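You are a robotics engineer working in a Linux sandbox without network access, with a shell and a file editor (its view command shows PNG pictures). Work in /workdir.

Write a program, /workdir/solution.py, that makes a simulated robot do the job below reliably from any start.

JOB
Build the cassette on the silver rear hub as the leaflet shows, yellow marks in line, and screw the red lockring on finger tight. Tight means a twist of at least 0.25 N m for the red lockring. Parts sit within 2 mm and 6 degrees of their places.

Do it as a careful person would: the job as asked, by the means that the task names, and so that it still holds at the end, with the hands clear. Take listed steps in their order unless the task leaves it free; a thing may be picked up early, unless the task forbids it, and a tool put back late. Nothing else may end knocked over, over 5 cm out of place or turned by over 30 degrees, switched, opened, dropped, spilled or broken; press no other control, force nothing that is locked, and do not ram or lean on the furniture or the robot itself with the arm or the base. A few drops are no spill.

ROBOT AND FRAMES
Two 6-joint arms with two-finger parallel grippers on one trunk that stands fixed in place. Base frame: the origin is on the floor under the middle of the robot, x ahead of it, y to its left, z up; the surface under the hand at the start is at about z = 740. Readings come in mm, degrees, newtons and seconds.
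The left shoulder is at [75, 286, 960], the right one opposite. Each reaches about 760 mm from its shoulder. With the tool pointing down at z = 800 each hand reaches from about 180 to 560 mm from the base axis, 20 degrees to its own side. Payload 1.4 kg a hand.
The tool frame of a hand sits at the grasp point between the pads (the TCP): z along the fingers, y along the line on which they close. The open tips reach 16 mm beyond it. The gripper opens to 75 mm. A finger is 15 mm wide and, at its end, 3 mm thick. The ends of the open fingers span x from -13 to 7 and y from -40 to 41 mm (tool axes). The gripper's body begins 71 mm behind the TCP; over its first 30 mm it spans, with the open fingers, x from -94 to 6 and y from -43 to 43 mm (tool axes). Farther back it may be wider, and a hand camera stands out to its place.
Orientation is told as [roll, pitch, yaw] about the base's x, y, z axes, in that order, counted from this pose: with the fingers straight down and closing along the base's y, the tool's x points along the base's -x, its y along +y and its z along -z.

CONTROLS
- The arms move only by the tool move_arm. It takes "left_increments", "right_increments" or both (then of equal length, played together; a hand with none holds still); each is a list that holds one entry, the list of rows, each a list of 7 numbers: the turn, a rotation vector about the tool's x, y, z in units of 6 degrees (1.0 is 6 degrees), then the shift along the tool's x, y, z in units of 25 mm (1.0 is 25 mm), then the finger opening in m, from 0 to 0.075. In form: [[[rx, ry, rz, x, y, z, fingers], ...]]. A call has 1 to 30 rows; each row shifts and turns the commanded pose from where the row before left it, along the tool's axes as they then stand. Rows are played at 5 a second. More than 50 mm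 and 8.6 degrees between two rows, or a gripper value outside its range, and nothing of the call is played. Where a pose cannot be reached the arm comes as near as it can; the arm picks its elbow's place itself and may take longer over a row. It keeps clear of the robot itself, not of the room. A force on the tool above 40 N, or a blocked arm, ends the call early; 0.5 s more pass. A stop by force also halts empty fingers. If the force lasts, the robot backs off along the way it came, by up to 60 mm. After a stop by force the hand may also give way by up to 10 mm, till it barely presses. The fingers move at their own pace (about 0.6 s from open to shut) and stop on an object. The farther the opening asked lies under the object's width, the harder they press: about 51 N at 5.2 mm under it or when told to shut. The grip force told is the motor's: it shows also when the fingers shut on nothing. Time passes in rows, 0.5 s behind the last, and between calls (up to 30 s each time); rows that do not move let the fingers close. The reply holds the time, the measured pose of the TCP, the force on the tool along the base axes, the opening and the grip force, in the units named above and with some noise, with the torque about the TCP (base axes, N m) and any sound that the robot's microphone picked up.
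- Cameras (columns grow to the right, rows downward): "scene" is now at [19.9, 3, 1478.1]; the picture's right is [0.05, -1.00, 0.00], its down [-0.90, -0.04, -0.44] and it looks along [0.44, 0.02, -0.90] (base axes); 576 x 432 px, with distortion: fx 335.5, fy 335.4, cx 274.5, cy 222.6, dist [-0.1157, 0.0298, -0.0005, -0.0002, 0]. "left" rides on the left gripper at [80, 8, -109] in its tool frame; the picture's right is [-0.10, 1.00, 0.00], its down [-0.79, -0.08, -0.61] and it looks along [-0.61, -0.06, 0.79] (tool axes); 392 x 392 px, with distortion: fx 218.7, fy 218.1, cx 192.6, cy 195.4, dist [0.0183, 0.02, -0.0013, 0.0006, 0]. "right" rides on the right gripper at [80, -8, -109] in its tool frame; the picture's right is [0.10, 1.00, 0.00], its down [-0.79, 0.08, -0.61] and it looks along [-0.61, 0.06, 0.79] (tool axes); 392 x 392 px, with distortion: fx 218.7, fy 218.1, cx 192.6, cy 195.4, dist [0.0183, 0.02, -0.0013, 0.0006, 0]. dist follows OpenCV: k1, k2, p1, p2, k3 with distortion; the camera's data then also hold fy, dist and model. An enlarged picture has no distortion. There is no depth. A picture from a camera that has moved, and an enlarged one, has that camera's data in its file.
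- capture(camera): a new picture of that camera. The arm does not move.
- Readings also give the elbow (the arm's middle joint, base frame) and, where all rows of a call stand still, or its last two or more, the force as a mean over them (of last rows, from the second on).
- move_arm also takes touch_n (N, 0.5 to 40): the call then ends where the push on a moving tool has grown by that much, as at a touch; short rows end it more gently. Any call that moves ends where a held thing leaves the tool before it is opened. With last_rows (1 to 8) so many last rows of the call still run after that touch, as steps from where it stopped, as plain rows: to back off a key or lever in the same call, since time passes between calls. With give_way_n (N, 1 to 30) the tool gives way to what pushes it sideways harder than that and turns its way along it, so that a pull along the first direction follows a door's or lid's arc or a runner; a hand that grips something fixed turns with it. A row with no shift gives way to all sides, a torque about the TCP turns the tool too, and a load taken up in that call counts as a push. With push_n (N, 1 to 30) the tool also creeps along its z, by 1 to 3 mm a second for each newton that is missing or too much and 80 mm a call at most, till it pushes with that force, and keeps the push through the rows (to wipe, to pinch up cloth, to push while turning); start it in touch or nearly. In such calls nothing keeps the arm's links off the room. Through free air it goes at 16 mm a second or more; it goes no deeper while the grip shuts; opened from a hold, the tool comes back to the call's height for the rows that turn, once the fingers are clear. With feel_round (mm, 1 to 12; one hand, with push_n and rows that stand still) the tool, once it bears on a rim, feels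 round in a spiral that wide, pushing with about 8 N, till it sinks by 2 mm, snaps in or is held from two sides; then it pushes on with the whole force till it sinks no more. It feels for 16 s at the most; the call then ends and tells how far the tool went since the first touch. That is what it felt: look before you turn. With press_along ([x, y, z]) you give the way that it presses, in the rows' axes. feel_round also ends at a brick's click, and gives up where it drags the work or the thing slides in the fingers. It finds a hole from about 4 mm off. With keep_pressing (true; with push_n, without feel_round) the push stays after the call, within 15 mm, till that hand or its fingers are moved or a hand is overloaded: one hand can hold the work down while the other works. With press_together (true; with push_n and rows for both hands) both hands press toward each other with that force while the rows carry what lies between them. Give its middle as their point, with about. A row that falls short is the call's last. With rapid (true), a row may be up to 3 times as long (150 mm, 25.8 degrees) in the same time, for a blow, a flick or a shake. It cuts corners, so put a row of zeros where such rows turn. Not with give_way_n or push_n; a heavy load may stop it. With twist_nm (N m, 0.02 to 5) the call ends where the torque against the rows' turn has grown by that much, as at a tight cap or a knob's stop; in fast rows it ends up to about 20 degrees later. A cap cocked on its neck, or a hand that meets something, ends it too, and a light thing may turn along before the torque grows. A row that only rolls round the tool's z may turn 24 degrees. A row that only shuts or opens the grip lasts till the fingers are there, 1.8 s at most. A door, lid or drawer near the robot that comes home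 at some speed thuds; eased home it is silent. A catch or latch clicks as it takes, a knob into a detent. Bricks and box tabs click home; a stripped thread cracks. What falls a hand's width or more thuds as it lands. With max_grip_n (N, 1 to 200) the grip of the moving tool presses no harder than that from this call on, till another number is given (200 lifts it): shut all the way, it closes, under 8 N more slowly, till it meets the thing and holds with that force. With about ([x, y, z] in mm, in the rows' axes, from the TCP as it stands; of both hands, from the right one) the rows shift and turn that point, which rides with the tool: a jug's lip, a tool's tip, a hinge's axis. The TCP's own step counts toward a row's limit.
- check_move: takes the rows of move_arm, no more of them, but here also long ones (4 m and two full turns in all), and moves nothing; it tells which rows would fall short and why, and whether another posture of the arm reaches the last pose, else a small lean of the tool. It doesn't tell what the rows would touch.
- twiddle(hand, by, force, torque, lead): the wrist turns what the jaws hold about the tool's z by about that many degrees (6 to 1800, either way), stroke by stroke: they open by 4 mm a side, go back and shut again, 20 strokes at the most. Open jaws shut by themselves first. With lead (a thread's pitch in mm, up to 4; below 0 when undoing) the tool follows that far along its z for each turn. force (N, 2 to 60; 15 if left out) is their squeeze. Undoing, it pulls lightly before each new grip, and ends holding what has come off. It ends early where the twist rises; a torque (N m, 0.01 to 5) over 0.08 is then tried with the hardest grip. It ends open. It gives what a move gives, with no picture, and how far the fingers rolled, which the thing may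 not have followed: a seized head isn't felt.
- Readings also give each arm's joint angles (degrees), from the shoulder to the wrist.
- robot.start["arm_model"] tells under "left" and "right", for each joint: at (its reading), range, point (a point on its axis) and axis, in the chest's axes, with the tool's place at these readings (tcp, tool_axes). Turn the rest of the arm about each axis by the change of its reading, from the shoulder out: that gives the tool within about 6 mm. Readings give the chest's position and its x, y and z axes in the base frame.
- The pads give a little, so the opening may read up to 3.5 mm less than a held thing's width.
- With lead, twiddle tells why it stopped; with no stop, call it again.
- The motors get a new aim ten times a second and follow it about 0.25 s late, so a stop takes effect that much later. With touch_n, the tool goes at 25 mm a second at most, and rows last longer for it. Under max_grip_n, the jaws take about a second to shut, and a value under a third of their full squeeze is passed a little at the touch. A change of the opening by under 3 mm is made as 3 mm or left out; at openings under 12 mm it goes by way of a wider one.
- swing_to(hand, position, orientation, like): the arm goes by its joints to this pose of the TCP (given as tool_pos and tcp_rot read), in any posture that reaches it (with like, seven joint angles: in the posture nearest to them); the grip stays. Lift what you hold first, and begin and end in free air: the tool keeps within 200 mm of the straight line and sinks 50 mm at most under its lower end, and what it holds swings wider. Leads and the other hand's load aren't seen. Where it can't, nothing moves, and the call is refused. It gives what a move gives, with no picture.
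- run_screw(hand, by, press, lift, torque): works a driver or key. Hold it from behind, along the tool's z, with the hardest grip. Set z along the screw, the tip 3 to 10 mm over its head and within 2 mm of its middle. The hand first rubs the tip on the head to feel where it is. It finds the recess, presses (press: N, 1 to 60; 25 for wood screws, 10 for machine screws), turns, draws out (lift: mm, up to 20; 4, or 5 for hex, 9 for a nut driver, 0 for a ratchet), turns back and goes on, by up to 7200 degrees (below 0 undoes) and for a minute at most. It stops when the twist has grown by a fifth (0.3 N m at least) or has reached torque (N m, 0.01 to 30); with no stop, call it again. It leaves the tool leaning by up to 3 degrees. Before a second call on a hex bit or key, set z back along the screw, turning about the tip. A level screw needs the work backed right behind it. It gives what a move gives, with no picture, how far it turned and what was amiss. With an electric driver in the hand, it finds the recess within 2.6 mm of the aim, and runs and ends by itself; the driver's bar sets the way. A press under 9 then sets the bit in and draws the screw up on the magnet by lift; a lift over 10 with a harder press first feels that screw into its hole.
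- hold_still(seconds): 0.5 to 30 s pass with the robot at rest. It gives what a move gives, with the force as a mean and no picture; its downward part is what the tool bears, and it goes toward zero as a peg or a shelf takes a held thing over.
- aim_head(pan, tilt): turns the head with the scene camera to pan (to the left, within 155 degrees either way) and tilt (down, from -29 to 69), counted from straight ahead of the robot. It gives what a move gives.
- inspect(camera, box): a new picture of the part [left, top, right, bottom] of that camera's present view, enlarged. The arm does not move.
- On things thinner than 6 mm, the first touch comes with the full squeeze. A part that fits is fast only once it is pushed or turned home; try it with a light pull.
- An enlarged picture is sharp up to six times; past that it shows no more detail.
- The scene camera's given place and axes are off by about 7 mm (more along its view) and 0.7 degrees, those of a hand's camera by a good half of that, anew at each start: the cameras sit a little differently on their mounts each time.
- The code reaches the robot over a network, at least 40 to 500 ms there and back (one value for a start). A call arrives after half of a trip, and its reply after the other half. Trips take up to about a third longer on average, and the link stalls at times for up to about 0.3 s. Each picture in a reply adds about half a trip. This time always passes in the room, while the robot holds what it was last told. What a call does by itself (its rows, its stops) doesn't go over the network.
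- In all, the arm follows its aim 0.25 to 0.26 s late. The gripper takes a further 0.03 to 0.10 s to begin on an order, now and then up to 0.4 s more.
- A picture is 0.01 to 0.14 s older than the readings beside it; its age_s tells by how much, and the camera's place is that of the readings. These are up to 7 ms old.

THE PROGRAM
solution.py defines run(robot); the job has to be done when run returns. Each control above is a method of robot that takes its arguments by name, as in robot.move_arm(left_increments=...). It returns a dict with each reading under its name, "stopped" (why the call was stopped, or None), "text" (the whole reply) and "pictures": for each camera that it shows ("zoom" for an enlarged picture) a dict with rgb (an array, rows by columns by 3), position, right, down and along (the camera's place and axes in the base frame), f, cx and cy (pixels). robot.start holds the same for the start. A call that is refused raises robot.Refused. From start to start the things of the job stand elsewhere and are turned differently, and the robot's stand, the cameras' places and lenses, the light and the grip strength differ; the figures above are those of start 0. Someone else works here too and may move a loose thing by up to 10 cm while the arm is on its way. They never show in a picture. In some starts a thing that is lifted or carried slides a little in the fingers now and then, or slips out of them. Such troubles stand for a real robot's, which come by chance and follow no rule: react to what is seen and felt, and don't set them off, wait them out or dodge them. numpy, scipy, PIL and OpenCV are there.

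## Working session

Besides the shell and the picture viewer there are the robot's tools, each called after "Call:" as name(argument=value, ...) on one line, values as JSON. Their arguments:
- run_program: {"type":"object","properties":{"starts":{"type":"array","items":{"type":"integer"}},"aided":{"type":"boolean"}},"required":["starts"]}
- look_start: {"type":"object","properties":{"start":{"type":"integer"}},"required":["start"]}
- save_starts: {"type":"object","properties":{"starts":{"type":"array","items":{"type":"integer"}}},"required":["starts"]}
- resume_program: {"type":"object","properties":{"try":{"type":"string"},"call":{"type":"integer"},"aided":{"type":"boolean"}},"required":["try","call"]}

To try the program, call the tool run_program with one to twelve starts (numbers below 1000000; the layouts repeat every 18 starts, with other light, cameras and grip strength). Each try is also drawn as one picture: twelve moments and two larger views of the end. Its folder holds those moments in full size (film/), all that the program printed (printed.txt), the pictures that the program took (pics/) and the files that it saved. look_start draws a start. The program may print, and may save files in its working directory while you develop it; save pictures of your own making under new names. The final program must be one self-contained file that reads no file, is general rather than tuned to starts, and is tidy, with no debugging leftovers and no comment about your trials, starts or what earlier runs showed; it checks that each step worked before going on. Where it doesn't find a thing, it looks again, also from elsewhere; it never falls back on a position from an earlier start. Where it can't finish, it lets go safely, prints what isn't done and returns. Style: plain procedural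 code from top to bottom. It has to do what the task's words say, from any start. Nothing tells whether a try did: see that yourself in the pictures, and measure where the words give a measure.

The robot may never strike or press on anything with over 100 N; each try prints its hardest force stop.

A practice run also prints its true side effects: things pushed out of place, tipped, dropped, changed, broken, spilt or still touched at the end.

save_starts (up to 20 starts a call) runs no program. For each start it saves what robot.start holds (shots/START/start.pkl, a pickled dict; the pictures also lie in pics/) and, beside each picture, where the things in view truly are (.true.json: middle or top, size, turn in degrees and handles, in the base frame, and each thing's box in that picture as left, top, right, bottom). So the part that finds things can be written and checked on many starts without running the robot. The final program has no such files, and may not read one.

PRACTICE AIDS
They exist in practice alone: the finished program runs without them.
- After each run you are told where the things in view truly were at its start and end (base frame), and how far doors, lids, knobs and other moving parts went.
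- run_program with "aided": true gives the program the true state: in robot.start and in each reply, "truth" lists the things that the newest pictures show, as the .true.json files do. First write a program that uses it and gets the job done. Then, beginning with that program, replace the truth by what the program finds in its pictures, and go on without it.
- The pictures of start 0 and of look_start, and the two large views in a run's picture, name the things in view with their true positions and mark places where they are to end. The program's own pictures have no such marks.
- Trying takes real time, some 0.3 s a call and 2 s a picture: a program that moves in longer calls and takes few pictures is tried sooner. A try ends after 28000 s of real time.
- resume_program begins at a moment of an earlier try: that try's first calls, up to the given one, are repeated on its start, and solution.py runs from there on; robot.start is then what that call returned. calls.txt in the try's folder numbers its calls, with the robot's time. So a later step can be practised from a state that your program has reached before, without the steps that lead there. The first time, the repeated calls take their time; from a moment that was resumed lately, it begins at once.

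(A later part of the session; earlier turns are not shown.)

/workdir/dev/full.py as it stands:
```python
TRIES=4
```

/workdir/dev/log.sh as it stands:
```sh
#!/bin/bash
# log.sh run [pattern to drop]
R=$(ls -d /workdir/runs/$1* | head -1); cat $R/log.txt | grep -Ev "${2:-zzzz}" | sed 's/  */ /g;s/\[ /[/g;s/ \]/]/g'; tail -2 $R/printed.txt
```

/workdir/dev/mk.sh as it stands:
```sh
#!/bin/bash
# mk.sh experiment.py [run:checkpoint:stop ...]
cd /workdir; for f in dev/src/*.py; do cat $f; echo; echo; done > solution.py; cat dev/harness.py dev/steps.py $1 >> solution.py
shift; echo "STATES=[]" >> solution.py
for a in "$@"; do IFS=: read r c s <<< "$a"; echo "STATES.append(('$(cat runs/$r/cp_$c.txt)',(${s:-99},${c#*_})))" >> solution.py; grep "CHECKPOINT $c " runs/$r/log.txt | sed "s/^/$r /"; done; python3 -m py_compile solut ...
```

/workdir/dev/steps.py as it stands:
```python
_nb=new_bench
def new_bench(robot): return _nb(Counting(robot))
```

View /workdir/runs/041_start53/film.png

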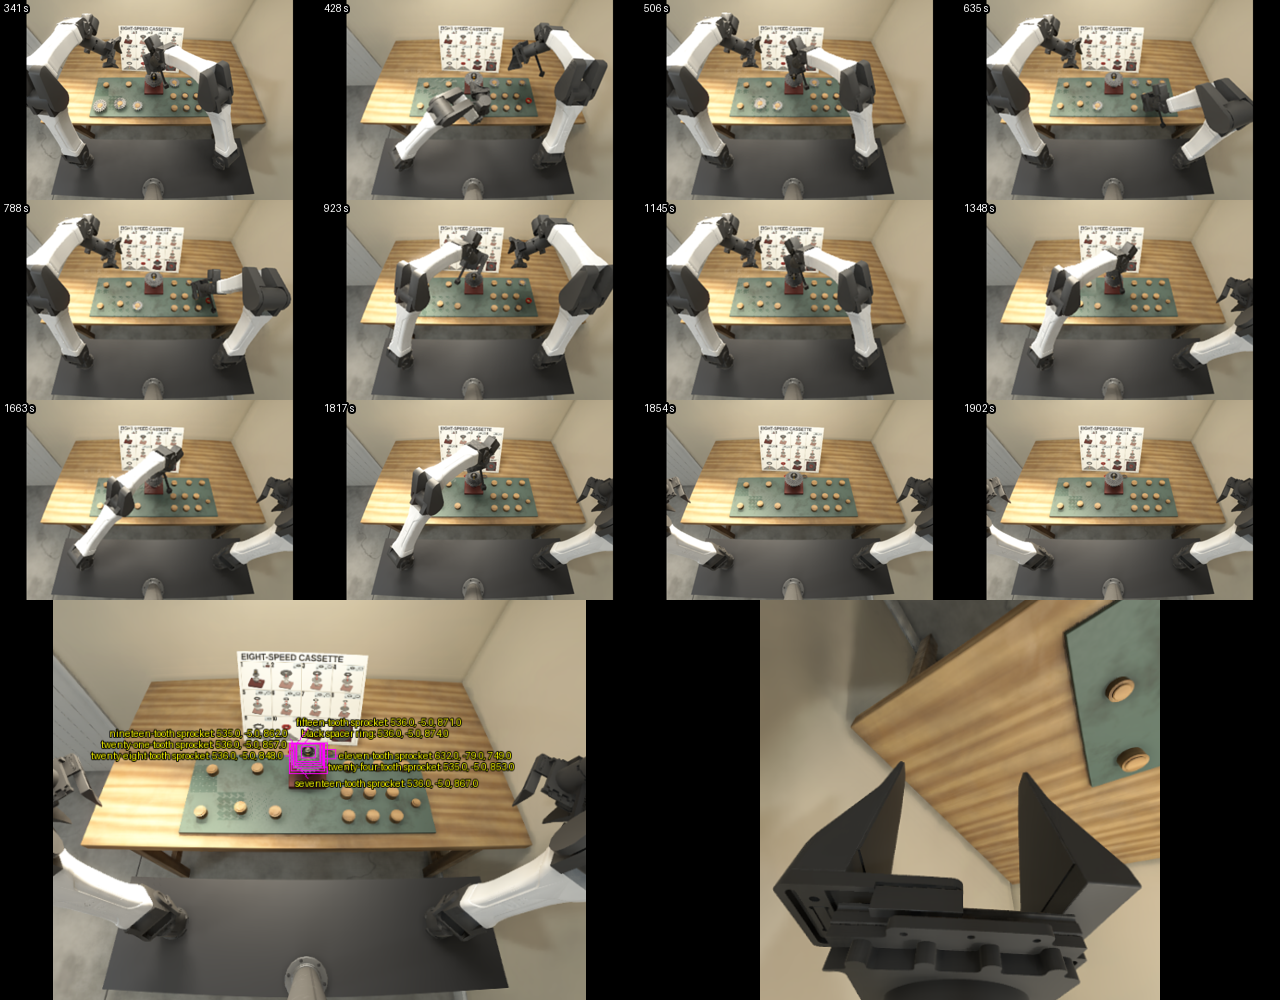

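```bash
cd /workdir && head -1 runs/041_start53/texts.txt | cut -c200-420; dev/log.sh 040 'found [^2]|found 2[18]|hub scene|mark |settled|hub hand' | grep -v "TRUTH.*\(spacer\|teen\|twenty-one\|eight\|lock\|eleven\|hub\|board\)" | cut -c1-150 | head -70; dev/log.sh 038 'found|TRUTH|hub scene|mark .* 0.00' | grep -E "TROUBLE|on hub|lower" | cut -c1-100 | head -50
```

```text
tool's z of: [30.0, 0.0]", 'stops so far: 1, the hardest at 40 N']
[374 468s] found 24 [294.1 385.6 750.8] -18.08 0.00 0.19
[411 490s] found 24 [460.9 203.6 767.9] 159.20 18.17 0.87
[430 490s] survey 13 [437.6 39.9 879.3] -179.86 746.58
[430 490s] CHECKPOINT 2_0 430
[430 490s] PART 24 left [8.9 4.5 0.8] 4.00
[436 572s] sight #4 0.85 [-0.5 -0.1 1. 0.4 -0.1 0.1]
[438 578s] sight #5 0.81 [-0.1 0.5 0.4 0. -0. 0.]
[440 582s] sight #6 0.78 [0.1 1.1 -0.6 0.2 0.1 0.2]
[440 582s] close_in [-1.7 0.8 -1.8 0.2 0.4 0.1]
[442 587s] sight #7 0.82 [-0.1 -0.6 0.2 0.7 0.5 2.5]
[442 587s] close_in [3.7 -1.3 3.9 0.3 0.6 0.2]
[444 591s] sight #8 0.82 [0.2 -0.5 0.1 0.7 0.4 -0.]
[444 591s] close_in [0.1 0.1 1.2 0.8 0.5 -0.]
[445 596s] gripped 0.00
[449 604s] TROUBLE the fingers missed the 24-tooth sprocket
[450 604s] TRUTH {'name': 'twenty-four-tooth sprocket', 'centre': [449.0, 186.0, 767.0], 'yaw': -140.0, 'tilt': 20, 'foot_top_z': [742.0, 792.0]}
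[450 604s] CHECKPOINT 2_1 450
[473 624s] found 24 [447.8 183.5 754.3] 89.85 0.00 0.21
[507 646s] found 24 [453. 179.8 763.8] 131.67 19.78 0.88
[523 646s] survey 13 [437.6 39.9 879.] -179.85 746.58
[523 646s] PART 24 left [5.6 4.4 0.9] 4.00
[531 709s] sight #12 0.88 [0.1 -1.2 3.7 -0.8 -0.7 -0.1]
[533 714s] sight #13 0.89 [-0. 0.2 0.3 -0. 0. 0.1]
[535 719s] sight #14 0.87 [0.4 1.7 0.2 0. -0. 0.2]
[535 719s] close_in [1. 2.6 -0.1 0.1 0.1 0.5]
[537 724s] sight #15 0.85 [-0.4 -0.2 0.3 -0. 0. -0.]
[537 724s] close_in [1. 1.7 1.3 0.4 -0.5 0.5]
[538 726s] STOPPED stopped in row 5 (left hand): the force on the tool passed its limit at 40 N (the readings are from after the stop); the commanded 
[541 730s] TROUBLE the left arm was stopped in row 5 (left hand): the force on the tool passed its limit at 40 N (the readings are from after the stop
[542 730s] TRUTH {'name': 'twenty-four-tooth sprocket', 'centre': [449.0, 186.0, 767.0], 'yaw': -140.0, 'tilt': 20, 'foot_top_z': [742.0, 792.0]}
[542 730s] CHECKPOINT 2_2 542
[567 756s] found 24 [448. 183.7 753.6] 89.81 0.00 0.20
[601 778s] found 24 [452.9 179.8 763.9] 131.66 19.76 0.87
[619 778s] survey 13 [437.7 40. 878.9] -179.85 746.58
[619 778s] PART 24 left [3.6 6.5 0.8] 4.00
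[626 846s] sight #19 0.80 [1.5 -1. 3. -0.4 -0.6 -0.4]
[628 852s] sight #20 0.80 [0.1 0.7 0.5 -0. -0. 0.1]
[630 856s] sight #21 0.77 [-0.1 0.3 0.2 0. -0. -0.]
[630 856s] close_in [-1.5 0.4 -0.6 -0.1 0.1 0.1]
[632 861s] sight #22 0.76 [3. -2.1 -0.3 -0.3 2.7 -1.]
[632 861s] close_in [2.5 -1.5 -0.8 -0.2 3.1 -1.1]
[634 866s] sight #23 0.75 [2.2 -1.4 -0.8 -0.5 -2.6 -1.9]
[634 866s] close_in [3.6 -1.4 -0.5 -0.7 -2.7 -2.1]
[636 870s] sight #24 0.75 [-0.5 -1.1 0.9 -1.4 -0.4 -2.2]
[636 870s] close_in [2.6 -4. 2.6 -2. -1. -2.9]
[638 875s] sight #25 0.77 [-0.4 -1.7 -0.4 1.2 1.6 -0.5]
[638 875s] close_in [2.1 -6. 3.2 0.4 1. -1.]
[640 879s] sight #26 0.77 [-0.2 -0.4 0.1 -0.9 -1.3 -0.8]
[640 879s] close_in [2.8 -3.8 2.7 -1.4 -2.1 -1.5]
[642 883s] sight #27 0.73 [0.1 -0.8 1. -2.4 0.4 -0.5]
[642 883s] close_in [2.8 -4.4 2.5 -3.1 -0.4 -1.7]
[644 888s] sight #28 0.75 [-0.2 -0.2 0.3 -0.6 0.2 -0.3]
[644 888s] close_in [3.1 -4.9 2.9 -1.2 -0.5 -1.6]
[646 892s] sight #29 0.26 [-3.1 -1.1 5.2 -2.9 0.4 3.2]
[649 897s] TROUBLE the 24-tooth sprocket is not where it was
[650 897s] TRUTH {'name': 'twenty-four-tooth sprocket', 'centre': [452.0, 180.0, 766.0], 'yaw': -145.0, 'tilt': 19, 'foot_top_z': [742.0, 789.0]}
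[650 897s] CHECKPOINT 2_3 650
[674 921s] found 24 [299.4 388. 754.6] -73.37 0.00 0.19
[705 943s] found 24 [455.7 173.9 763.1] 127.08 18.30 0.87
[718 943s] survey 13 [437.8 39.8 879.] -179.86 746.58
[718 943s] PART 24 left [3.4 2.9 0.9] 4.00
[718 943s] TROUBLE the right hand finds no place to watch the hub from
[719 943s] TRUTH {'name': 'twenty-four-tooth sprocket', 'centre': [452.0, 180.0, 766.0], 'yaw': -145.0, 'tilt': 19, 'foot_top_z': [742.0, 789.0]}
Looking again, because the 24-tooth sprocket is not where it was.
Not finished the right hand finds no place to watch the hub from
[203 386s] on hub [3.2 4.3 31.6] [0.6 -1.5 -84.8]
[206 392s] on hub [0.7 -2.4 12.4] [-0.7 -0.9 0.1]
[209 397s] on hub [-0.3 -1.4 3.1] [-0. 0.1 0.2]
[212 402s] on hub [0.9 1.1 1.5] [-0.1 -0.2 -0.2]
[215 406s] on hub [0.4 0.4 5.5] [0.2 0.4 -0.2]
[216 410s] lower -3 [-0.2 -0.3 0.3] [0.1 0.4 -0.1] [0.5 0.7 -1.1]
[223 432s] lower 19 [0.8 -0.3 11.] [-0.3 -1.5 -0.] [1. 0.1 -1.]
[225 432s] on hub [1. 1.7 13.3] [-0.5 -2.6 -3.3]
[228 440s] on hub [1.8 -1.6 6.9] [-1. -1.6 -0.3]
[231 444s] on hub [1. 1. 2.7] [-0.1 -0. -0.3]
[234 448s] on hub [-0.7 -1.6 1.8] [0.1 -0.1 0.3]
[237 453s] on hub [0.4 -0.4 2.3] [-0. -0.2 0.]
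[238 457s] lower -3 [0.1 -0. -0.5] [0.3 0.6 -0.1] [-0.1 -0.5 -0.8]
[245 479s] lower 19 [0.4 -0.1 17.6] [-0. -0.5 0.2] [1.3 0. -0.9]
[247 479s] on hub [2.4 1.5 17.1] [-0.3 -1.5 0.7]
[250 487s] on hub [1.1 -2.3 10.9] [-0.7 -1.1 -0.1]
[253 491s] on hub [0.7 1. 2.9] [-0.1 -0. -0.6]
[256 496s] on hub [-0.9 -0.9 3.6] [0. -0. 0.1]
[259 500s] on hub [-0.3 0.3 3.6] [-0. 0.1 0.]
[260 506s] lower -8 [1.1 1.1 -5.5] [0.2 0.5 -0.3] [-0.7 0.4 0.2]
[261 509s] lower -17.55 [1.1 1.3 -9.4] [-0. 1. -0.3] [-2.6 1.6 0.7]
[263 509s] on hub [0.1 -0.2 -8.6] [0.1 1.1 -0.3]
[265 512s] TROUBLE the left arm was short of its aim
```

```bash
cd /workdir && cat dev/stat.py | head -30; python3 dev/stat.py 035 | cut -c1-200 | head -40; dev/mk.sh dev/full.py
```

```text
import sys,glob,re,numpy as np
np.set_printoptions(precision=1,suppress=True,linewidth=200)
def vecs(l): return [np.array(v.split(),float) for v in re.findall(r'\[([-\d. e+]+)\]',l[l.index(']')+1:])]
for R in sorted(glob.glob(f'/workdir/runs/{sys.argv[1]}*')):
    out=[];kind=None;mins={};first=False;L=0
    for l in open(R+'/log.txt'):
        w=l.split()
        if len(w)<3: continue
        if w[2]=='PART': kind=w[3]; first=True; L=0
        m=re.search(r'\] (held|sight|hub hand|hub scene|seated|ring) #(\d+) ([\d.]+)',l)
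        if m:
            k,n,s=m.group(1),m.group(2),float(m.group(3))
            if s<mins.get(k,(9,))[0]: mins[k]=(s,n)
            if k=='held':
                d=vecs(l)[0]
                lim=(16,6) if first and kind in('28','24','21','19') else (3,3)
                if np.linalg.norm(d[:3])>lim[0] or np.linalg.norm(d[3:5 if kind in('spacer','lockring') else 6])>lim[1]: out.append(f'{kind}#{n}{"f"*first}{d}')
                first=False
            if k=='seated':
                a,b=vecs(l)
                if abs(a[2])>1.5 or np.linalg.norm(b[:2])>2.5: out.append(f'SEAT {kind}#{n} {a[2]} {b[:2]}')
        if w[2]=='lower' and w[3]=='-8':
            L+=1
            if L>3: out.append(f'L{kind}')
    print(R[-7:],' '.join(f'{k} {s}#{n}' for k,(s,n) in mins.items())); print('    ',re.sub(r' +',' ','; '.join(out)))
start48 hub scene 0.66#343 hub hand 0.59#254 sight 0.68#406 held 0.51#223 seated 0.7#28 ring 0.89#506
     spacer#203f[-0.4 -0.1 2.7 5.7 0.4 0.1]; spacer#262f[-0.1 -0. 1.8 4. 0.2 0.1]
start49 hub scene 0.68#365 hub hand 0.55#470 sight 0.52#346 held 0.5#117 seated 0.74#82 ring 0.92#489
     spacer#150f[-0.6 -0.4 2.2 -3.3 -1.2 0. ]; SEAT 19#185 4.4 [-9.3 -0.2]; L13
start50 hub scene 0.68#281 hub hand 0.48#515 sight 0.57#100 held 0.51#50 seated 0.62#280 ring 0.78#507
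     spacer#54[ 0. -0.1 0.9 -1.2 2.9 -0. ]
start51 hub scene 0.7#333 hub hand 0.57#227 sight 0.65#135 held 0.49#55 seated 0.72#112 ring 0.77#412
     SEAT 19#181 4.3 [-8.8 1.8]
start52 hub scene 0.67#304 hub hand 0.58#199 sight 0.68#360 held 0.56#98 seated 0.69#303 ring 0.87#458
     spacer#82f[ 1.1 0.1 2.9 -1.4 -0.4 -0. ]
start53 hub scene 0.64#352 hub hand 0.52#182 sight 0.59#168 held 0.54#140 seated 0.74#376 ring 0.75#501
     21#100f[ 0. -2.6 -2.3 -3. 6.7 -83.8]; 21#102[-1.3 3.9 2.4 1.6 -1.3 -0.1]; SEAT 21#110 1.9 [-2.2 -1.6]; spacer#128f[-0.3 -0.4 2.5 -4.7 -1.4 -0. ]; spacer#317f[-0.5 -0.6 1.4 -1.8 3.3 0. ]
start54 hub scene 0.69#406 hub hand 0.44#508 sight 0.67#445 held 0.4#227 seated 0.72#339 ring 0.7#473
     spacer#41f[-0.2 -0.1 3. 2.8 1.8 0. ]
start56 hub scene 0.84#1 hub hand 0.75#41 sight 0.24#75 held 0.58#60 seated 0.81#62
     
start57 hub scene 0.76#353 hub hand 0.56#235 sight 0.57#192 held 0.55#49 seated 0.73#240 ring 0.89#512
     
start58 hub scene 0.84#1 hub hand 0.77#66 sight 0.87#36 held 0.66#73 seated 0.85#29
     
start59 hub scene 0.68#347 hub hand 0.52#479 sight 0.68#392 held 0.51#151 seated 0.68#294 ring 0.75#412
     24#60f[-0.5 -6.5 0.2 0.6 1.2 -6.6]; spacer#79f[-0.1 -0.8 3.3 1.8 4.7 0.1]
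start67 hub scene 0.85#4 hub hand 0.73#31 sight 0.69#82 held 0.49#102 seated 0.77#104
     21#113f[ 5.1 -8. 0.8 -0. 0. 15.7]
```

Call:
run_program(starts=[75,76,85,74,72,73,60,61,62,63,66,69], aided=true)

```text
start 75: the program ran to its end; ended at 1612 s after 770 calls; force stops 0; side effects: none; picture: runs/042_start75/film.png
truly, at the start (base frame, mm): twenty-eight-tooth sprocket middle [500.0, 420.0, 770.0], turned -78.0 degrees; black spacer ring middle [325.0, -30.0, 772.0], turned -90.0 degrees; twenty-four-tooth sprocket middle [505.0, 265.0, 770.0], turned -105.0 degrees; black spacer ring middle [325.0, -105.0, 772.0], turned -90.0 degrees; twenty-one-tooth sprocket middle [340.0, 430.0, 770.0], turned -70.0 degrees; black spacer ring middle [325.0, -180.0, 772.0], turned -90.0 degrees; nineteen-tooth sprocket middle [355.0, 305.0, 770.0], turned -98.0 degrees; black spacer ring middle [410.0, -30.0, 772.0], turned -90.0 degrees; seventeen-tooth sprocket middle [515.0, -45.0, 770.0], turned -76.0 degrees; black spacer ring middle [410.0, -105.0, 772.0], turned -90.0 degrees; fifteen-tooth sprocket middle [340.0, 195.0, 770.0], turned -108.0 degrees; black spacer ring middle [410.0, -180.0, 772.0], turned -90.0 degrees; thirteen-tooth sprocket middle [520.0, -240.0, 770.0], turned -81.0 degrees; eleven-tooth sprocket middle [520.0, -148.0, 771.0], turned -102.0 degrees; red lockring middle [375.0, -255.0, 766.0], turned -90.0 degrees; cassette job board middle [425.0, 95.0, 756.0], turned -90.0 degrees
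truly, at the end (base frame, mm): twenty-eight-tooth sprocket middle [485.0, 95.0, 848.0], turned -90.0 degrees; black spacer ring middle [485.0, 95.0, 855.0], turned -93.0 degrees; twenty-four-tooth sprocket middle [485.0, 95.0, 853.0], turned -91.0 degrees; black spacer ring middle [485.0, 94.0, 864.0], turned -93.0 degrees; twenty-one-tooth sprocket middle [485.0, 95.0, 857.0], turned -91.0 degrees; black spacer ring middle [485.0, 95.0, 874.0], turned -92.0 degrees; nineteen-tooth sprocket middle [485.0, 95.0, 862.0], turned -91.0 degrees; black spacer ring middle [485.0, 95.0, 850.0], turned -93.0 degrees; seventeen-tooth sprocket middle [485.0, 95.0, 867.0], turned -91.0 degrees; black spacer ring middle [485.0, 95.0, 860.0], turned -92.0 degrees; fifteen-tooth sprocket middle [485.0, 94.0, 871.0], turned -91.0 degrees; black spacer ring middle [485.0, 95.0, 869.0], turned -92.0 degrees; thirteen-tooth sprocket middle [485.0, 95.0, 876.0], turned -91.0 degrees; eleven-tooth sprocket middle [485.0, 95.0, 879.0], turned -91.0 degrees; red lockring middle [485.0, 95.0, 881.0], turned -149.0 degrees
The cassette is built and the lockring is tight.

start 76: the program ran to its end; ended at 1716 s after 796 calls; force stops 0; side effects: none; picture: runs/042_start76/film.png
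truly, at the start (base frame, mm): twenty-eight-tooth sprocket middle [450.0, 370.0, 770.0], turned -78.0 degrees; black spacer ring middle [275.0, -80.0, 772.0], turned -90.0 degrees; twenty-four-tooth sprocket middle [455.0, 215.0, 770.0], turned -105.0 degrees; black spacer ring middle [275.0, -155.0, 772.0], turned -90.0 degrees; twenty-one-tooth sprocket middle [290.0, 380.0, 770.0], turned -70.0 degrees; black spacer ring middle [275.0, -230.0, 772.0], turned -90.0 degrees; nineteen-tooth sprocket middle [305.0, 255.0, 770.0], turned -98.0 degrees; black spacer ring middle [360.0, -80.0, 772.0], turned -90.0 degrees; seventeen-tooth sprocket middle [465.0, -95.0, 770.0], turned -76.0 degrees; black spacer ring middle [360.0, -155.0, 772.0], turned -90.0 degrees; fifteen-tooth sprocket middle [290.0, 145.0, 770.0], turned -108.0 degrees; black spacer ring middle [360.0, -230.0, 772.0], turned -90.0 degrees; thirteen-tooth sprocket middle [470.0, -290.0, 770.0], turned -81.0 degrees; eleven-tooth sprocket middle [470.0, -198.0, 771.0], turned -102.0 degrees; red lockring middle [325.0, -305.0, 766.0], turned -90.0 degrees; silver rear hub middle [435.0, 45.0, 819.0], turned -90.0 degrees
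truly, at the end (base frame, mm): twenty-eight-tooth sprocket middle [436.0, 46.0, 848.0], turned -90.0 degrees; black spacer ring middle [436.0, 46.0, 855.0], turned -92.0 degrees; twenty-four-tooth sprocket middle [436.0, 46.0, 853.0], turned -91.0 degrees; twenty-one-tooth sprocket middle [436.0, 46.0, 857.0], turned -91.0 degrees; nineteen-tooth sprocket middle [436.0, 46.0, 862.0], turned -91.0 degrees; black spacer ring middle [436.0, 46.0, 850.0], turned -93.0 degrees; seventeen-tooth sprocket middle [436.0, 45.0, 867.0], turned -91.0 degrees; black spacer ring middle [436.0, 46.0, 860.0], turned -92.0 degrees; fifteen-tooth sprocket middle [436.0, 46.0, 871.0], turned -91.0 degrees; thirteen-tooth sprocket middle [436.0, 46.0, 876.0], turned -91.0 degrees; eleven-tooth sprocket middle [436.0, 46.0, 879.0], turned -91.0 degrees; red lockring middle [436.0, 46.0, 881.0], turned -154.0 degrees
The cassette is built and the lockring is tight.

start 85: the program ran to its end; ended at 1902 s after 895 calls; force stops 0; side effects: none; picture: runs/042_start85/film.png
truly, at the start (base frame, mm): twenty-eight-tooth sprocket middle [450.0, 420.0, 770.0], turned -78.0 degrees; black spacer ring middle [275.0, -30.0, 772.0], turned -90.0 degrees; twenty-four-tooth sprocket middle [455.0, 265.0, 770.0], turned -105.0 degrees; black spacer ring middle [275.0, -105.0, 772.0], turned -90.0 degrees; twenty-one-tooth sprocket middle [290.0, 430.0, 770.0], turned -70.0 degrees; black spacer ring middle [275.0, -180.0, 772.0], turned -90.0 degrees; nineteen-tooth sprocket middle [305.0, 305.0, 770.0], turned -98.0 degrees; black spacer ring middle [360.0, -30.0, 772.0], turned -90.0 degrees; seventeen-tooth sprocket middle [465.0, -45.0, 770.0], turned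 -76.0 degrees; black spacer ring middle [360.0, -105.0, 772.0], turned -90.0 degrees; fifteen-tooth sprocket middle [290.0, 195.0, 770.0], turned -108.0 degrees; black spacer ring middle [360.0, -180.0, 772.0], turned -90.0 degrees; thirteen-tooth sprocket middle [470.0, -240.0, 770.0], turned -81.0 degrees; eleven-tooth sprocket middle [470.0, -148.0, 771.0], turned -102.0 degrees; red lockring middle [325.0, -255.0, 766.0], turned -90.0 degrees; silver rear hub middle [435.0, 95.0, 819.0], turned -90.0 degrees
truly, at the end (base frame, mm): twenty-eight-tooth sprocket middle [435.0, 96.0, 848.0], turned -90.0 degrees; black spacer ring middle [435.0, 96.0, 855.0], turned -90.0 degrees; twenty-four-tooth sprocket middle [435.0, 96.0, 853.0], turned -91.0 degrees; twenty-one-tooth sprocket middle [435.0, 96.0, 857.0], turned -91.0 degrees; nineteen-tooth sprocket middle [435.0, 96.0, 862.0], turned -91.0 degrees; black spacer ring middle [435.0, 96.0, 850.0], turned -92.0 degrees; seventeen-tooth sprocket middle [435.0, 96.0, 867.0], turned -91.0 degrees; black spacer ring middle [435.0, 96.0, 860.0], turned -92.0 degrees; fifteen-tooth sprocket middle [435.0, 96.0, 871.0], turned -91.0 degrees; thirteen-tooth sprocket middle [435.0, 96.0, 876.0], turned -91.0 degrees; eleven-tooth sprocket middle [435.0, 96.0, 879.0], turned -91.0 degrees; red lockring middle [435.0, 96.0, 881.0], turned -152.0 degrees
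Looking again, because the left arm was short of its aim.
The cassette is built and the lockring is tight.

start 74: the program ran to its end; ended at 1533 s after 871 calls; force stops 0; side effects: none; picture: runs/042_start74/film.png
truly, at the start (base frame, mm): twenty-eight-tooth sprocket middle [450.0, 270.0, 770.0], turned -78.0 degrees; black spacer ring middle [275.0, -180.0, 772.0], turned -90.0 degrees; twenty-four-tooth sprocket middle [455.0, 115.0, 770.0], turned -105.0 degrees; black spacer ring middle [275.0, -255.0, 772.0], turned -90.0 degrees; twenty-one-tooth sprocket middle [290.0, 280.0, 770.0], turned -70.0 degrees; black spacer ring middle [275.0, -330.0, 772.0], turned -90.0 degrees; nineteen-tooth sprocket middle [305.0, 155.0, 770.0], turned -98.0 degrees; black spacer ring middle [360.0, -180.0, 772.0], turned -90.0 degrees; seventeen-tooth sprocket middle [465.0, -195.0, 770.0], turned -76.0 degrees; black spacer ring middle [360.0, -255.0, 772.0], turned -90.0 degrees; fifteen-tooth sprocket middle [290.0, 45.0, 770.0], turned -108.0 degrees; black spacer ring middle [360.0, -330.0, 772.0], turned -90.0 degrees; thirteen-tooth sprocket middle [470.0, -390.0, 770.0], turned -81.0 degrees; eleven-tooth sprocket middle [470.0, -298.0, 771.0], turned -102.0 degrees; red lockring middle [325.0, -405.0, 766.0], turned -90.0 degrees; cassette job board middle [375.0, -55.0, 756.0], turned -90.0 degrees
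truly, at the end (base frame, mm): twenty-eight-tooth sprocket middle [435.0, -55.0, 848.0], turned -90.0 degrees; black spacer ring middle [435.0, -55.0, 855.0], turned -90.0 degrees; twenty-four-tooth sprocket middle [435.0, -55.0, 853.0], turned -90.0 degrees; black spacer ring middle [435.0, -55.0, 864.0], turned -89.0 degrees; twenty-one-tooth sprocket middle [435.0, -55.0, 857.0], turned -91.0 degrees; nineteen-tooth sprocket middle [435.0, -55.0, 862.0], turned -91.0 degrees; black spacer ring middle [435.0, -54.0, 850.0], turned -87.0 degrees; seventeen-tooth sprocket middle [435.0, -55.0, 867.0], turned -90.0 degrees; black spacer ring middle [435.0, -55.0, 860.0], turned -90.0 degrees; fifteen-tooth sprocket middle [435.0, -55.0, 871.0], turned -91.0 degrees; black spacer ring middle [435.0, -55.0, 869.0], turned -89.0 degrees; thirteen-tooth sprocket middle [435.0, -55.0, 876.0], turned -91.0 degrees; eleven-tooth sprocket middle [435.0, -55.0, 879.0], turned -91.0 degrees; red lockring middle [435.0, -55.0, 881.0], turned -149.0 degrees
Looking again, because the 24-tooth sprocket is not where it was.
The cassette is built and the lockring is tight.

start 72: the program ran to its end; ended at 1152 s after 692 calls; force stops 0; side effects: none; picture: runs/042_start72/film.png
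truly, at the start (base frame, mm): twenty-eight-tooth sprocket middle [450.0, 320.0, 770.0], turned -78.0 degrees; black spacer ring middle [275.0, -130.0, 772.0], turned -90.0 degrees; twenty-four-tooth sprocket middle [455.0, 165.0, 770.0], turned -105.0 degrees; black spacer ring middle [275.0, -205.0, 772.0], turned -90.0 degrees; twenty-one-tooth sprocket middle [290.0, 330.0, 770.0], turned -70.0 degrees; black spacer ring middle [275.0, -280.0, 772.0], turned -90.0 degrees; nineteen-tooth sprocket middle [305.0, 205.0, 770.0], turned -98.0 degrees; black spacer ring middle [360.0, -130.0, 772.0], turned -90.0 degrees; seventeen-tooth sprocket middle [465.0, -145.0, 770.0], turned -76.0 degrees; black spacer ring middle [360.0, -205.0, 772.0], turned -90.0 degrees; fifteen-tooth sprocket middle [290.0, 95.0, 770.0], turned -108.0 degrees; black spacer ring middle [360.0, -280.0, 772.0], turned -90.0 degrees; thirteen-tooth sprocket middle [470.0, -340.0, 770.0], turned -81.0 degrees; eleven-tooth sprocket middle [470.0, -248.0, 771.0], turned -102.0 degrees; red lockring middle [325.0, -355.0, 766.0], turned -90.0 degrees; silver rear hub middle [435.0, -5.0, 819.0], turned -90.0 degrees
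truly, at the end (base frame, mm): twenty-eight-tooth sprocket middle [435.0, -5.0, 848.0], turned -90.0 degrees; black spacer ring middle [435.0, -5.0, 855.0], turned -91.0 degrees; twenty-four-tooth sprocket middle [435.0, -5.0, 853.0], turned -90.0 degrees; twenty-one-tooth sprocket middle [435.0, -5.0, 857.0], turned -90.0 degrees; nineteen-tooth sprocket middle [435.0, -5.0, 862.0], turned -90.0 degrees; black spacer ring middle [435.0, -5.0, 850.0], turned -91.0 degrees; seventeen-tooth sprocket middle [435.0, -5.0, 867.0], turned -90.0 degrees; black spacer ring middle [435.0, -5.0, 860.0], turned -90.0 degrees; fifteen-tooth sprocket middle [435.0, -5.0, 871.0], turned -90.0 degrees; thirteen-tooth sprocket middle [435.0, -5.0, 876.0], turned -90.0 degrees; eleven-tooth sprocket middle [435.0, -5.0, 879.0], turned -90.0 degrees; red lockring middle [435.0, -5.0, 887.0], turned -150.0 degrees
Looking again, because the right arm was short of its aim.
Looking again, because the lockring is not where it was.
Looking again, because the lockring is not where it was.
Stopped, because the lockring is not where it was. Not done: putting on the lockring, tightening the lockring.

start 73: the program ran to its end; ended at 1687 s after 900 calls; force stops 0; side effects: none; picture: runs/042_start73/film.png
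truly, at the start (base frame, mm): twenty-eight-tooth sprocket middle [500.0, 320.0, 770.0], turned -78.0 degrees; black spacer ring middle [325.0, -130.0, 772.0], turned -90.0 degrees; twenty-four-tooth sprocket middle [505.0, 165.0, 770.0], turned -105.0 degrees; black spacer ring middle [325.0, -205.0, 772.0], turned -90.0 degrees; twenty-one-tooth sprocket middle [340.0, 330.0, 770.0], turned -70.0 degrees; black spacer ring middle [325.0, -280.0, 772.0], turned -90.0 degrees; nineteen-tooth sprocket middle [355.0, 205.0, 770.0], turned -98.0 degrees; black spacer ring middle [410.0, -130.0, 772.0], turned -90.0 degrees; seventeen-tooth sprocket middle [515.0, -145.0, 770.0], turned -76.0 degrees; black spacer ring middle [410.0, -205.0, 772.0], turned -90.0 degrees; fifteen-tooth sprocket middle [340.0, 95.0, 770.0], turned -108.0 degrees; black spacer ring middle [410.0, -280.0, 772.0], turned -90.0 degrees; thirteen-tooth sprocket middle [520.0, -340.0, 770.0], turned -81.0 degrees; eleven-tooth sprocket middle [520.0, -248.0, 771.0], turned -102.0 degrees; red lockring middle [375.0, -355.0, 766.0], turned -90.0 degrees; cassette job board middle [425.0, -5.0, 756.0], turned -90.0 degrees
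truly, at the end (base frame, mm): twenty-eight-tooth sprocket middle [486.0, -4.0, 848.0], turned -90.0 degrees; black spacer ring middle [486.0, -5.0, 855.0], turned -90.0 degrees; twenty-four-tooth sprocket middle [485.0, -5.0, 853.0], turned -91.0 degrees; black spacer ring middle [486.0, -5.0, 864.0], turned -89.0 degrees; twenty-one-tooth sprocket middle [485.0, -5.0, 857.0], turned -91.0 degrees; black spacer ring middle [486.0, -5.0, 874.0], turned -89.0 degrees; nineteen-tooth sprocket middle [485.0, -5.0, 862.0], turned -91.0 degrees; black spacer ring middle [485.0, -5.0, 850.0], turned -90.0 degrees; seventeen-tooth sprocket middle [485.0, -5.0, 867.0], turned -90.0 degrees; black spacer ring middle [486.0, -5.0, 860.0], turned -90.0 degrees; fifteen-tooth sprocket middle [485.0, -5.0, 871.0], turned -91.0 degrees; black spacer ring middle [485.0, -5.0, 869.0], turned -90.0 degrees; thirteen-tooth sprocket middle [485.0, -5.0, 876.0], turned -91.0 degrees; eleven-tooth sprocket middle [485.0, -5.0, 879.0], turned -91.0 degrees; red lockring middle [485.0, -5.0, 881.0], turned -147.0 degrees
The cassette is built and the lockring is tight.

start 60: the program ran to its end; ended at 1763 s after 880 calls; force stops 0; side effects: none; picture: runs/042_start60/film.png
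truly, at the start (base frame, mm): twenty-eight-tooth sprocket middle [550.0, 270.0, 770.0], turned -78.0 degrees; black spacer ring middle [375.0, -180.0, 772.0], turned -90.0 degrees; twenty-four-tooth sprocket middle [555.0, 115.0, 770.0], turned -105.0 degrees; black spacer ring middle [375.0, -255.0, 772.0], turned -90.0 degrees; twenty-one-tooth sprocket middle [390.0, 280.0, 770.0], turned -70.0 degrees; black spacer ring middle [375.0, -330.0, 772.0], turned -90.0 degrees; nineteen-tooth sprocket middle [405.0, 155.0, 770.0], turned -98.0 degrees; black spacer ring middle [460.0, -180.0, 772.0], turned -90.0 degrees; seventeen-tooth sprocket middle [565.0, -195.0, 770.0], turned -76.0 degrees; black spacer ring middle [460.0, -255.0, 772.0], turned -90.0 degrees; fifteen-tooth sprocket middle [390.0, 45.0, 770.0], turned -108.0 degrees; black spacer ring middle [460.0, -330.0, 772.0], turned -90.0 degrees; thirteen-tooth sprocket middle [570.0, -390.0, 770.0], turned -81.0 degrees; eleven-tooth sprocket middle [570.0, -298.0, 771.0], turned -102.0 degrees; red lockring middle [425.0, -405.0, 766.0], turned -90.0 degrees
truly, at the end (base frame, mm): twenty-eight-tooth sprocket middle [535.0, -55.0, 848.0], turned -90.0 degrees; twenty-four-tooth sprocket middle [535.0, -55.0, 853.0], turned -91.0 degrees; twenty-one-tooth sprocket middle [535.0, -55.0, 857.0], turned -91.0 degrees; black spacer ring middle [535.0, -55.0, 874.0], turned -89.0 degrees; nineteen-tooth sprocket middle [535.0, -55.0, 862.0], turned -91.0 degrees; seventeen-tooth sprocket middle [535.0, -55.0, 867.0], turned -91.0 degrees; fifteen-tooth sprocket middle [535.0, -55.0, 871.0], turned -91.0 degrees; thirteen-tooth sprocket middle [535.0, -55.0, 876.0], turned -91.0 degrees; eleven-tooth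 sprocket middle [535.0, -55.0, 879.0], turned -91.0 degrees; red lockring middle [535.0, -55.0, 881.0], turned -147.0 degrees
The cassette is built and the lockring is tight.

start 61: the program ran to its end; ended at 1560 s after 825 calls; force stops 0; side effects: none; picture: runs/042_start61/film.png
truly, at the start (base frame, mm): twenty-eight-tooth sprocket middle [500.0, 270.0, 770.0], turned -78.0 degrees; black spacer ring middle [325.0, -180.0, 772.0], turned -90.0 degrees; twenty-four-tooth sprocket middle [505.0, 115.0, 770.0], turned -105.0 degrees; black spacer ring middle [325.0, -255.0, 772.0], turned -90.0 degrees; twenty-one-tooth sprocket middle [340.0, 280.0, 770.0], turned -70.0 degrees; black spacer ring middle [325.0, -330.0, 772.0], turned -90.0 degrees; nineteen-tooth sprocket middle [355.0, 155.0, 770.0], turned -98.0 degrees; black spacer ring middle [410.0, -180.0, 772.0], turned -90.0 degrees; seventeen-tooth sprocket middle [515.0, -195.0, 770.0], turned -76.0 degrees; black spacer ring middle [410.0, -255.0, 772.0], turned -90.0 degrees; fifteen-tooth sprocket middle [340.0, 45.0, 770.0], turned -108.0 degrees; black spacer ring middle [410.0, -330.0, 772.0], turned -90.0 degrees; thirteen-tooth sprocket middle [520.0, -390.0, 770.0], turned -81.0 degrees; eleven-tooth sprocket middle [520.0, -298.0, 771.0], turned -102.0 degrees; red lockring middle [375.0, -405.0, 766.0], turned -90.0 degrees; cassette job board middle [425.0, -55.0, 756.0], turned -90.0 degrees
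truly, at the end (base frame, mm): twenty-eight-tooth sprocket middle [485.0, -55.0, 848.0], turned -90.0 degrees; black spacer ring middle [485.0, -55.0, 855.0], turned -90.0 degrees; twenty-four-tooth sprocket middle [485.0, -55.0, 853.0], turned -91.0 degrees; black spacer ring middle [485.0, -55.0, 864.0], turned -89.0 degrees; twenty-one-tooth sprocket middle [485.0, -55.0, 857.0], turned -91.0 degrees; nineteen-tooth sprocket middle [485.0, -55.0, 862.0], turned -91.0 degrees; black spacer ring middle [485.0, -55.0, 850.0], turned -89.0 degrees; seventeen-tooth sprocket middle [485.0, -55.0, 867.0], turned -91.0 degrees; black spacer ring middle [485.0, -55.0, 860.0], turned -90.0 degrees; fifteen-tooth sprocket middle [485.0, -55.0, 871.0], turned -91.0 degrees; black spacer ring middle [485.0, -55.0, 869.0], turned -89.0 degrees; thirteen-tooth sprocket middle [485.0, -55.0, 876.0], turned -91.0 degrees; eleven-tooth sprocket middle [485.0, -55.0, 879.0], turned -91.0 degrees; red lockring middle [485.0, -55.0, 881.0], turned -146.0 degrees
The cassette is built and the lockring is tight.

start 62: the program ran to its end; ended at 1772 s after 841 calls; force stops 0; side effects: none; picture: runs/042_start62/film.png
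truly, at the start (base frame, mm): twenty-eight-tooth sprocket middle [550.0, 370.0, 770.0], turned -78.0 degrees; black spacer ring middle [375.0, -80.0, 772.0], turned -90.0 degrees; twenty-four-tooth sprocket middle [555.0, 215.0, 770.0], turned -105.0 degrees; black spacer ring middle [375.0, -155.0, 772.0], turned -90.0 degrees; twenty-one-tooth sprocket middle [390.0, 380.0, 770.0], turned -70.0 degrees; black spacer ring middle [375.0, -230.0, 772.0], turned -90.0 degrees; nineteen-tooth sprocket middle [405.0, 255.0, 770.0], turned -98.0 degrees; black spacer ring middle [460.0, -80.0, 772.0], turned -90.0 degrees; seventeen-tooth sprocket middle [565.0, -95.0, 770.0], turned -76.0 degrees; black spacer ring middle [460.0, -155.0, 772.0], turned -90.0 degrees; fifteen-tooth sprocket middle [390.0, 145.0, 770.0], turned -108.0 degrees; black spacer ring middle [460.0, -230.0, 772.0], turned -90.0 degrees; thirteen-tooth sprocket middle [570.0, -290.0, 770.0], turned -81.0 degrees; eleven-tooth sprocket middle [570.0, -198.0, 771.0], turned -102.0 degrees; red lockring middle [425.0, -305.0, 766.0], turned -90.0 degrees; cassette job board middle [475.0, 45.0, 756.0], turned -90.0 degrees
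truly, at the end (base frame, mm): twenty-eight-tooth sprocket middle [535.0, 45.0, 848.0], turned -90.0 degrees; black spacer ring middle [535.0, 45.0, 855.0], turned -91.0 degrees; twenty-four-tooth sprocket middle [535.0, 45.0, 853.0], turned -91.0 degrees; black spacer ring middle [535.0, 45.0, 864.0], turned -91.0 degrees; twenty-one-tooth sprocket middle [535.0, 45.0, 857.0], turned -91.0 degrees; black spacer ring middle [535.0, 45.0, 874.0], turned -91.0 degrees; nineteen-tooth sprocket middle [535.0, 45.0, 862.0], turned -91.0 degrees; black spacer ring middle [535.0, 45.0, 850.0], turned -91.0 degrees; seventeen-tooth sprocket middle [535.0, 45.0, 867.0], turned -91.0 degrees; black spacer ring middle [535.0, 45.0, 860.0], turned -91.0 degrees; fifteen-tooth sprocket middle [535.0, 45.0, 871.0], turned -91.0 degrees; black spacer ring middle [535.0, 45.0, 869.0], turned -91.0 degrees; thirteen-tooth sprocket middle [535.0, 45.0, 876.0], turned -91.0 degrees; eleven-tooth sprocket middle [535.0, 45.0, 879.0], turned -91.0 degrees; red lockring middle [535.0, 45.0, 881.0], turned -144.0 degrees
The cassette is built and the lockring is tight.

start 63: the program ran to its end; ended at 1622 s after 794 calls; force stops 0; side effects: none; picture: runs/042_start63/film.png
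truly, at the start (base frame, mm): twenty-eight-tooth sprocket middle [550.0, 320.0, 770.0], turned -78.0 degrees; black spacer ring middle [375.0, -130.0, 772.0], turned -90.0 degrees; twenty-four-tooth sprocket middle [555.0, 165.0, 770.0], turned -105.0 degrees; black spacer ring middle [375.0, -205.0, 772.0], turned -90.0 degrees; twenty-one-tooth sprocket middle [390.0, 330.0, 770.0], turned -70.0 degrees; black spacer ring middle [375.0, -280.0, 772.0], turned -90.0 degrees; nineteen-tooth sprocket middle [405.0, 205.0, 770.0], turned -98.0 degrees; black spacer ring middle [460.0, -130.0, 772.0], turned -90.0 degrees; seventeen-tooth sprocket middle [565.0, -145.0, 770.0], turned -76.0 degrees; black spacer ring middle [460.0, -205.0, 772.0], turned -90.0 degrees; fifteen-tooth sprocket middle [390.0, 95.0, 770.0], turned -108.0 degrees; black spacer ring middle [460.0, -280.0, 772.0], turned -90.0 degrees; thirteen-tooth sprocket middle [570.0, -340.0, 770.0], turned -81.0 degrees; eleven-tooth sprocket middle [570.0, -248.0, 771.0], turned -102.0 degrees; red lockring middle [425.0, -355.0, 766.0], turned -90.0 degrees; cassette job board middle [475.0, -5.0, 756.0], turned -90.0 degrees
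truly, at the end (base frame, mm): twenty-eight-tooth sprocket middle [536.0, -4.0, 848.0], turned -90.0 degrees; black spacer ring middle [536.0, -4.0, 855.0], turned -91.0 degrees; twenty-four-tooth sprocket middle [536.0, -5.0, 853.0], turned -91.0 degrees; black spacer ring middle [536.0, -5.0, 864.0], turned -91.0 degrees; twenty-one-tooth sprocket middle [536.0, -5.0, 857.0], turned -91.0 degrees; black spacer ring middle [536.0, -5.0, 874.0], turned -91.0 degrees; nineteen-tooth sprocket middle [536.0, -5.0, 862.0], turned -91.0 degrees; black spacer ring middle [536.0, -5.0, 850.0], turned -91.0 degrees; seventeen-tooth sprocket middle [536.0, -5.0, 867.0], turned -91.0 degrees; black spacer ring middle [536.0, -5.0, 860.0], turned -91.0 degrees; fifteen-tooth sprocket middle [536.0, -5.0, 871.0], turned -90.0 degrees; black spacer ring middle [536.0, -4.0, 869.0], turned -91.0 degrees; thirteen-tooth sprocket middle [536.0, -5.0, 876.0], turned -91.0 degrees; eleven-tooth sprocket middle [535.0, -4.0, 879.0], turned -91.0 degrees; red lockring middle [536.0, -5.0, 881.0], turned -146.0 degrees
The cassette is built and the lockring is tight.

start 66: the program ran to its end; ended at 290 s after 196 calls; force stops 0; side effects: none; picture: runs/042_start66/film.png
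truly, at the start (base frame, mm): twenty-eight-tooth sprocket middle [500.0, 220.0, 770.0], turned -78.0 degrees; black spacer ring middle [325.0, -230.0, 772.0], turned -90.0 degrees; twenty-four-tooth sprocket middle [505.0, 65.0, 770.0], turned -105.0 degrees; black spacer ring middle [325.0, -305.0, 772.0], turned -90.0 degrees; twenty-one-tooth sprocket middle [340.0, 230.0, 770.0], turned -70.0 degrees; black spacer ring middle [325.0, -380.0, 772.0], turned -90.0 degrees; nineteen-tooth sprocket middle [355.0, 105.0, 770.0], turned -98.0 degrees; black spacer ring middle [410.0, -230.0, 772.0], turned -90.0 degrees; seventeen-tooth sprocket middle [515.0, -245.0, 770.0], turned -76.0 degrees; black spacer ring middle [410.0, -305.0, 772.0], turned -90.0 degrees; fifteen-tooth sprocket middle [340.0, -5.0, 770.0], turned -108.0 degrees; black spacer ring middle [410.0, -380.0, 772.0], turned -90.0 degrees; thirteen-tooth sprocket middle [520.0, -440.0, 770.0], turned -81.0 degrees; eleven-tooth sprocket middle [520.0, -348.0, 771.0], turned -102.0 degrees; red lockring middle [375.0, -455.0, 766.0], turned -90.0 degrees; cassette job board middle [425.0, -105.0, 756.0], turned -90.0 degrees
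truly, at the end (base frame, mm): twenty-eight-tooth sprocket middle [498.0, 150.0, 761.0], turned -81.0 degrees; black spacer ring middle [325.0, -230.0, 772.0], turned -90.0 degrees; twenty-four-tooth sprocket middle [505.0, 64.0, 770.0], turned -105.0 degrees; black spacer ring middle [325.0, -305.0, 772.0], turned -90.0 degrees; twenty-one-tooth sprocket middle [340.0, 230.0, 770.0], turned -70.0 degrees; black spacer ring middle [325.0, -380.0, 772.0], turned -90.0 degrees; nineteen-tooth sprocket middle [355.0, 105.0, 770.0], turned -98.0 degrees; black spacer ring middle [410.0, -230.0, 772.0], turned -90.0 degrees; seventeen-tooth sprocket middle [515.0, -245.0, 770.0], turned -76.0 degrees; black spacer ring middle [410.0, -305.0, 772.0], turned -90.0 degrees; fifteen-tooth sprocket middle [340.0, -5.0, 770.0], turned -108.0 degrees; black spacer ring middle [410.0, -380.0, 772.0], turned -90.0 degrees; thirteen-tooth sprocket middle [520.0, -440.0, 770.0], turned -81.0 degrees; eleven-tooth sprocket middle [520.0, -348.0, 771.0], turned -102.0 degrees; red lockring middle [375.0, -455.0, 766.0], turned -90.0 degrees
Looking again, because the left arm was stopped in row 7 (left hand): the held thing left the tool; the commanded pose is now the measured one.
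Looking again, because the 28-tooth sprocket can't be made out on the hub.
Looking again, because the 28-tooth sprocket can't be made out on the hub.
Stopped, because the 28-tooth sprocket can't be made out on the hub. Not done: putting on the 28-tooth sprocket, putting on the spacer, putting on the 24-tooth sprocket, putting on the spacer, putting on the 21-tooth sprocket, putting on the spacer, putting on the 19-tooth sprocket, putting on the spacer, putting on the 17-tooth sprocket, putting on the spacer, putting on the 15-tooth sprocket, putting on the spacer, putting on the 13-tooth sprocket, putting on the 11-tooth sprocket, putting on the lockring, tightening the lockring.

start 69: the program ran to its end; ended at 1645 s after 884 calls; force stops 0; side effects: none; picture: runs/042_start69/film.png
truly, at the start (base frame, mm): twenty-eight-tooth sprocket middle [450.0, 270.0, 770.0], turned -78.0 degrees; black spacer ring middle [275.0, -180.0, 772.0], turned -90.0 degrees; twenty-four-tooth sprocket middle [455.0, 115.0, 770.0], turned -105.0 degrees; black spacer ring middle [275.0, -255.0, 772.0], turned -90.0 degrees; twenty-one-tooth sprocket middle [290.0, 280.0, 770.0], turned -70.0 degrees; black spacer ring middle [275.0, -330.0, 772.0], turned -90.0 degrees; nineteen-tooth sprocket middle [305.0, 155.0, 770.0], turned -98.0 degrees; black spacer ring middle [360.0, -180.0, 772.0], turned -90.0 degrees; seventeen-tooth sprocket middle [465.0, -195.0, 770.0], turned -76.0 degrees; black spacer ring middle [360.0, -255.0, 772.0], turned -90.0 degrees; fifteen-tooth sprocket middle [290.0, 45.0, 770.0], turned -108.0 degrees; black spacer ring middle [360.0, -330.0, 772.0], turned -90.0 degrees; thirteen-tooth sprocket middle [470.0,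 -390.0, 770.0], turned -81.0 degrees; eleven-tooth sprocket middle [470.0, -298.0, 771.0], turned -102.0 degrees; red lockring middle [325.0, -405.0, 766.0], turned -90.0 degrees; cassette job board middle [375.0, -55.0, 756.0], turned -90.0 degrees
truly, at the end (base frame, mm): twenty-eight-tooth sprocket middle [434.0, -55.0, 848.0], turned -90.0 degrees; black spacer ring middle [435.0, -55.0, 855.0], turned -91.0 degrees; twenty-four-tooth sprocket middle [434.0, -55.0, 853.0], turned -90.0 degrees; black spacer ring middle [435.0, -55.0, 864.0], turned -92.0 degrees; twenty-one-tooth sprocket middle [435.0, -55.0, 857.0], turned -91.0 degrees; nineteen-tooth sprocket middle [435.0, -55.0, 862.0], turned -91.0 degrees; black spacer ring middle [435.0, -55.0, 850.0], turned -91.0 degrees; seventeen-tooth sprocket middle [434.0, -55.0, 867.0], turned -91.0 degrees; black spacer ring middle [435.0, -55.0, 860.0], turned -90.0 degrees; fifteen-tooth sprocket middle [435.0, -55.0, 871.0], turned -91.0 degrees; black spacer ring middle [435.0, -55.0, 869.0], turned -89.0 degrees; thirteen-tooth sprocket middle [435.0, -55.0, 876.0], turned -91.0 degrees; eleven-tooth sprocket middle [435.0, -55.0, 879.0], turned -91.0 degrees; red lockring middle [435.0, -55.0, 881.0], turned -145.0 degrees
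Looking again, because the 24-tooth sprocket is not where it was.
The cassette is built and the lockring is tight.
```

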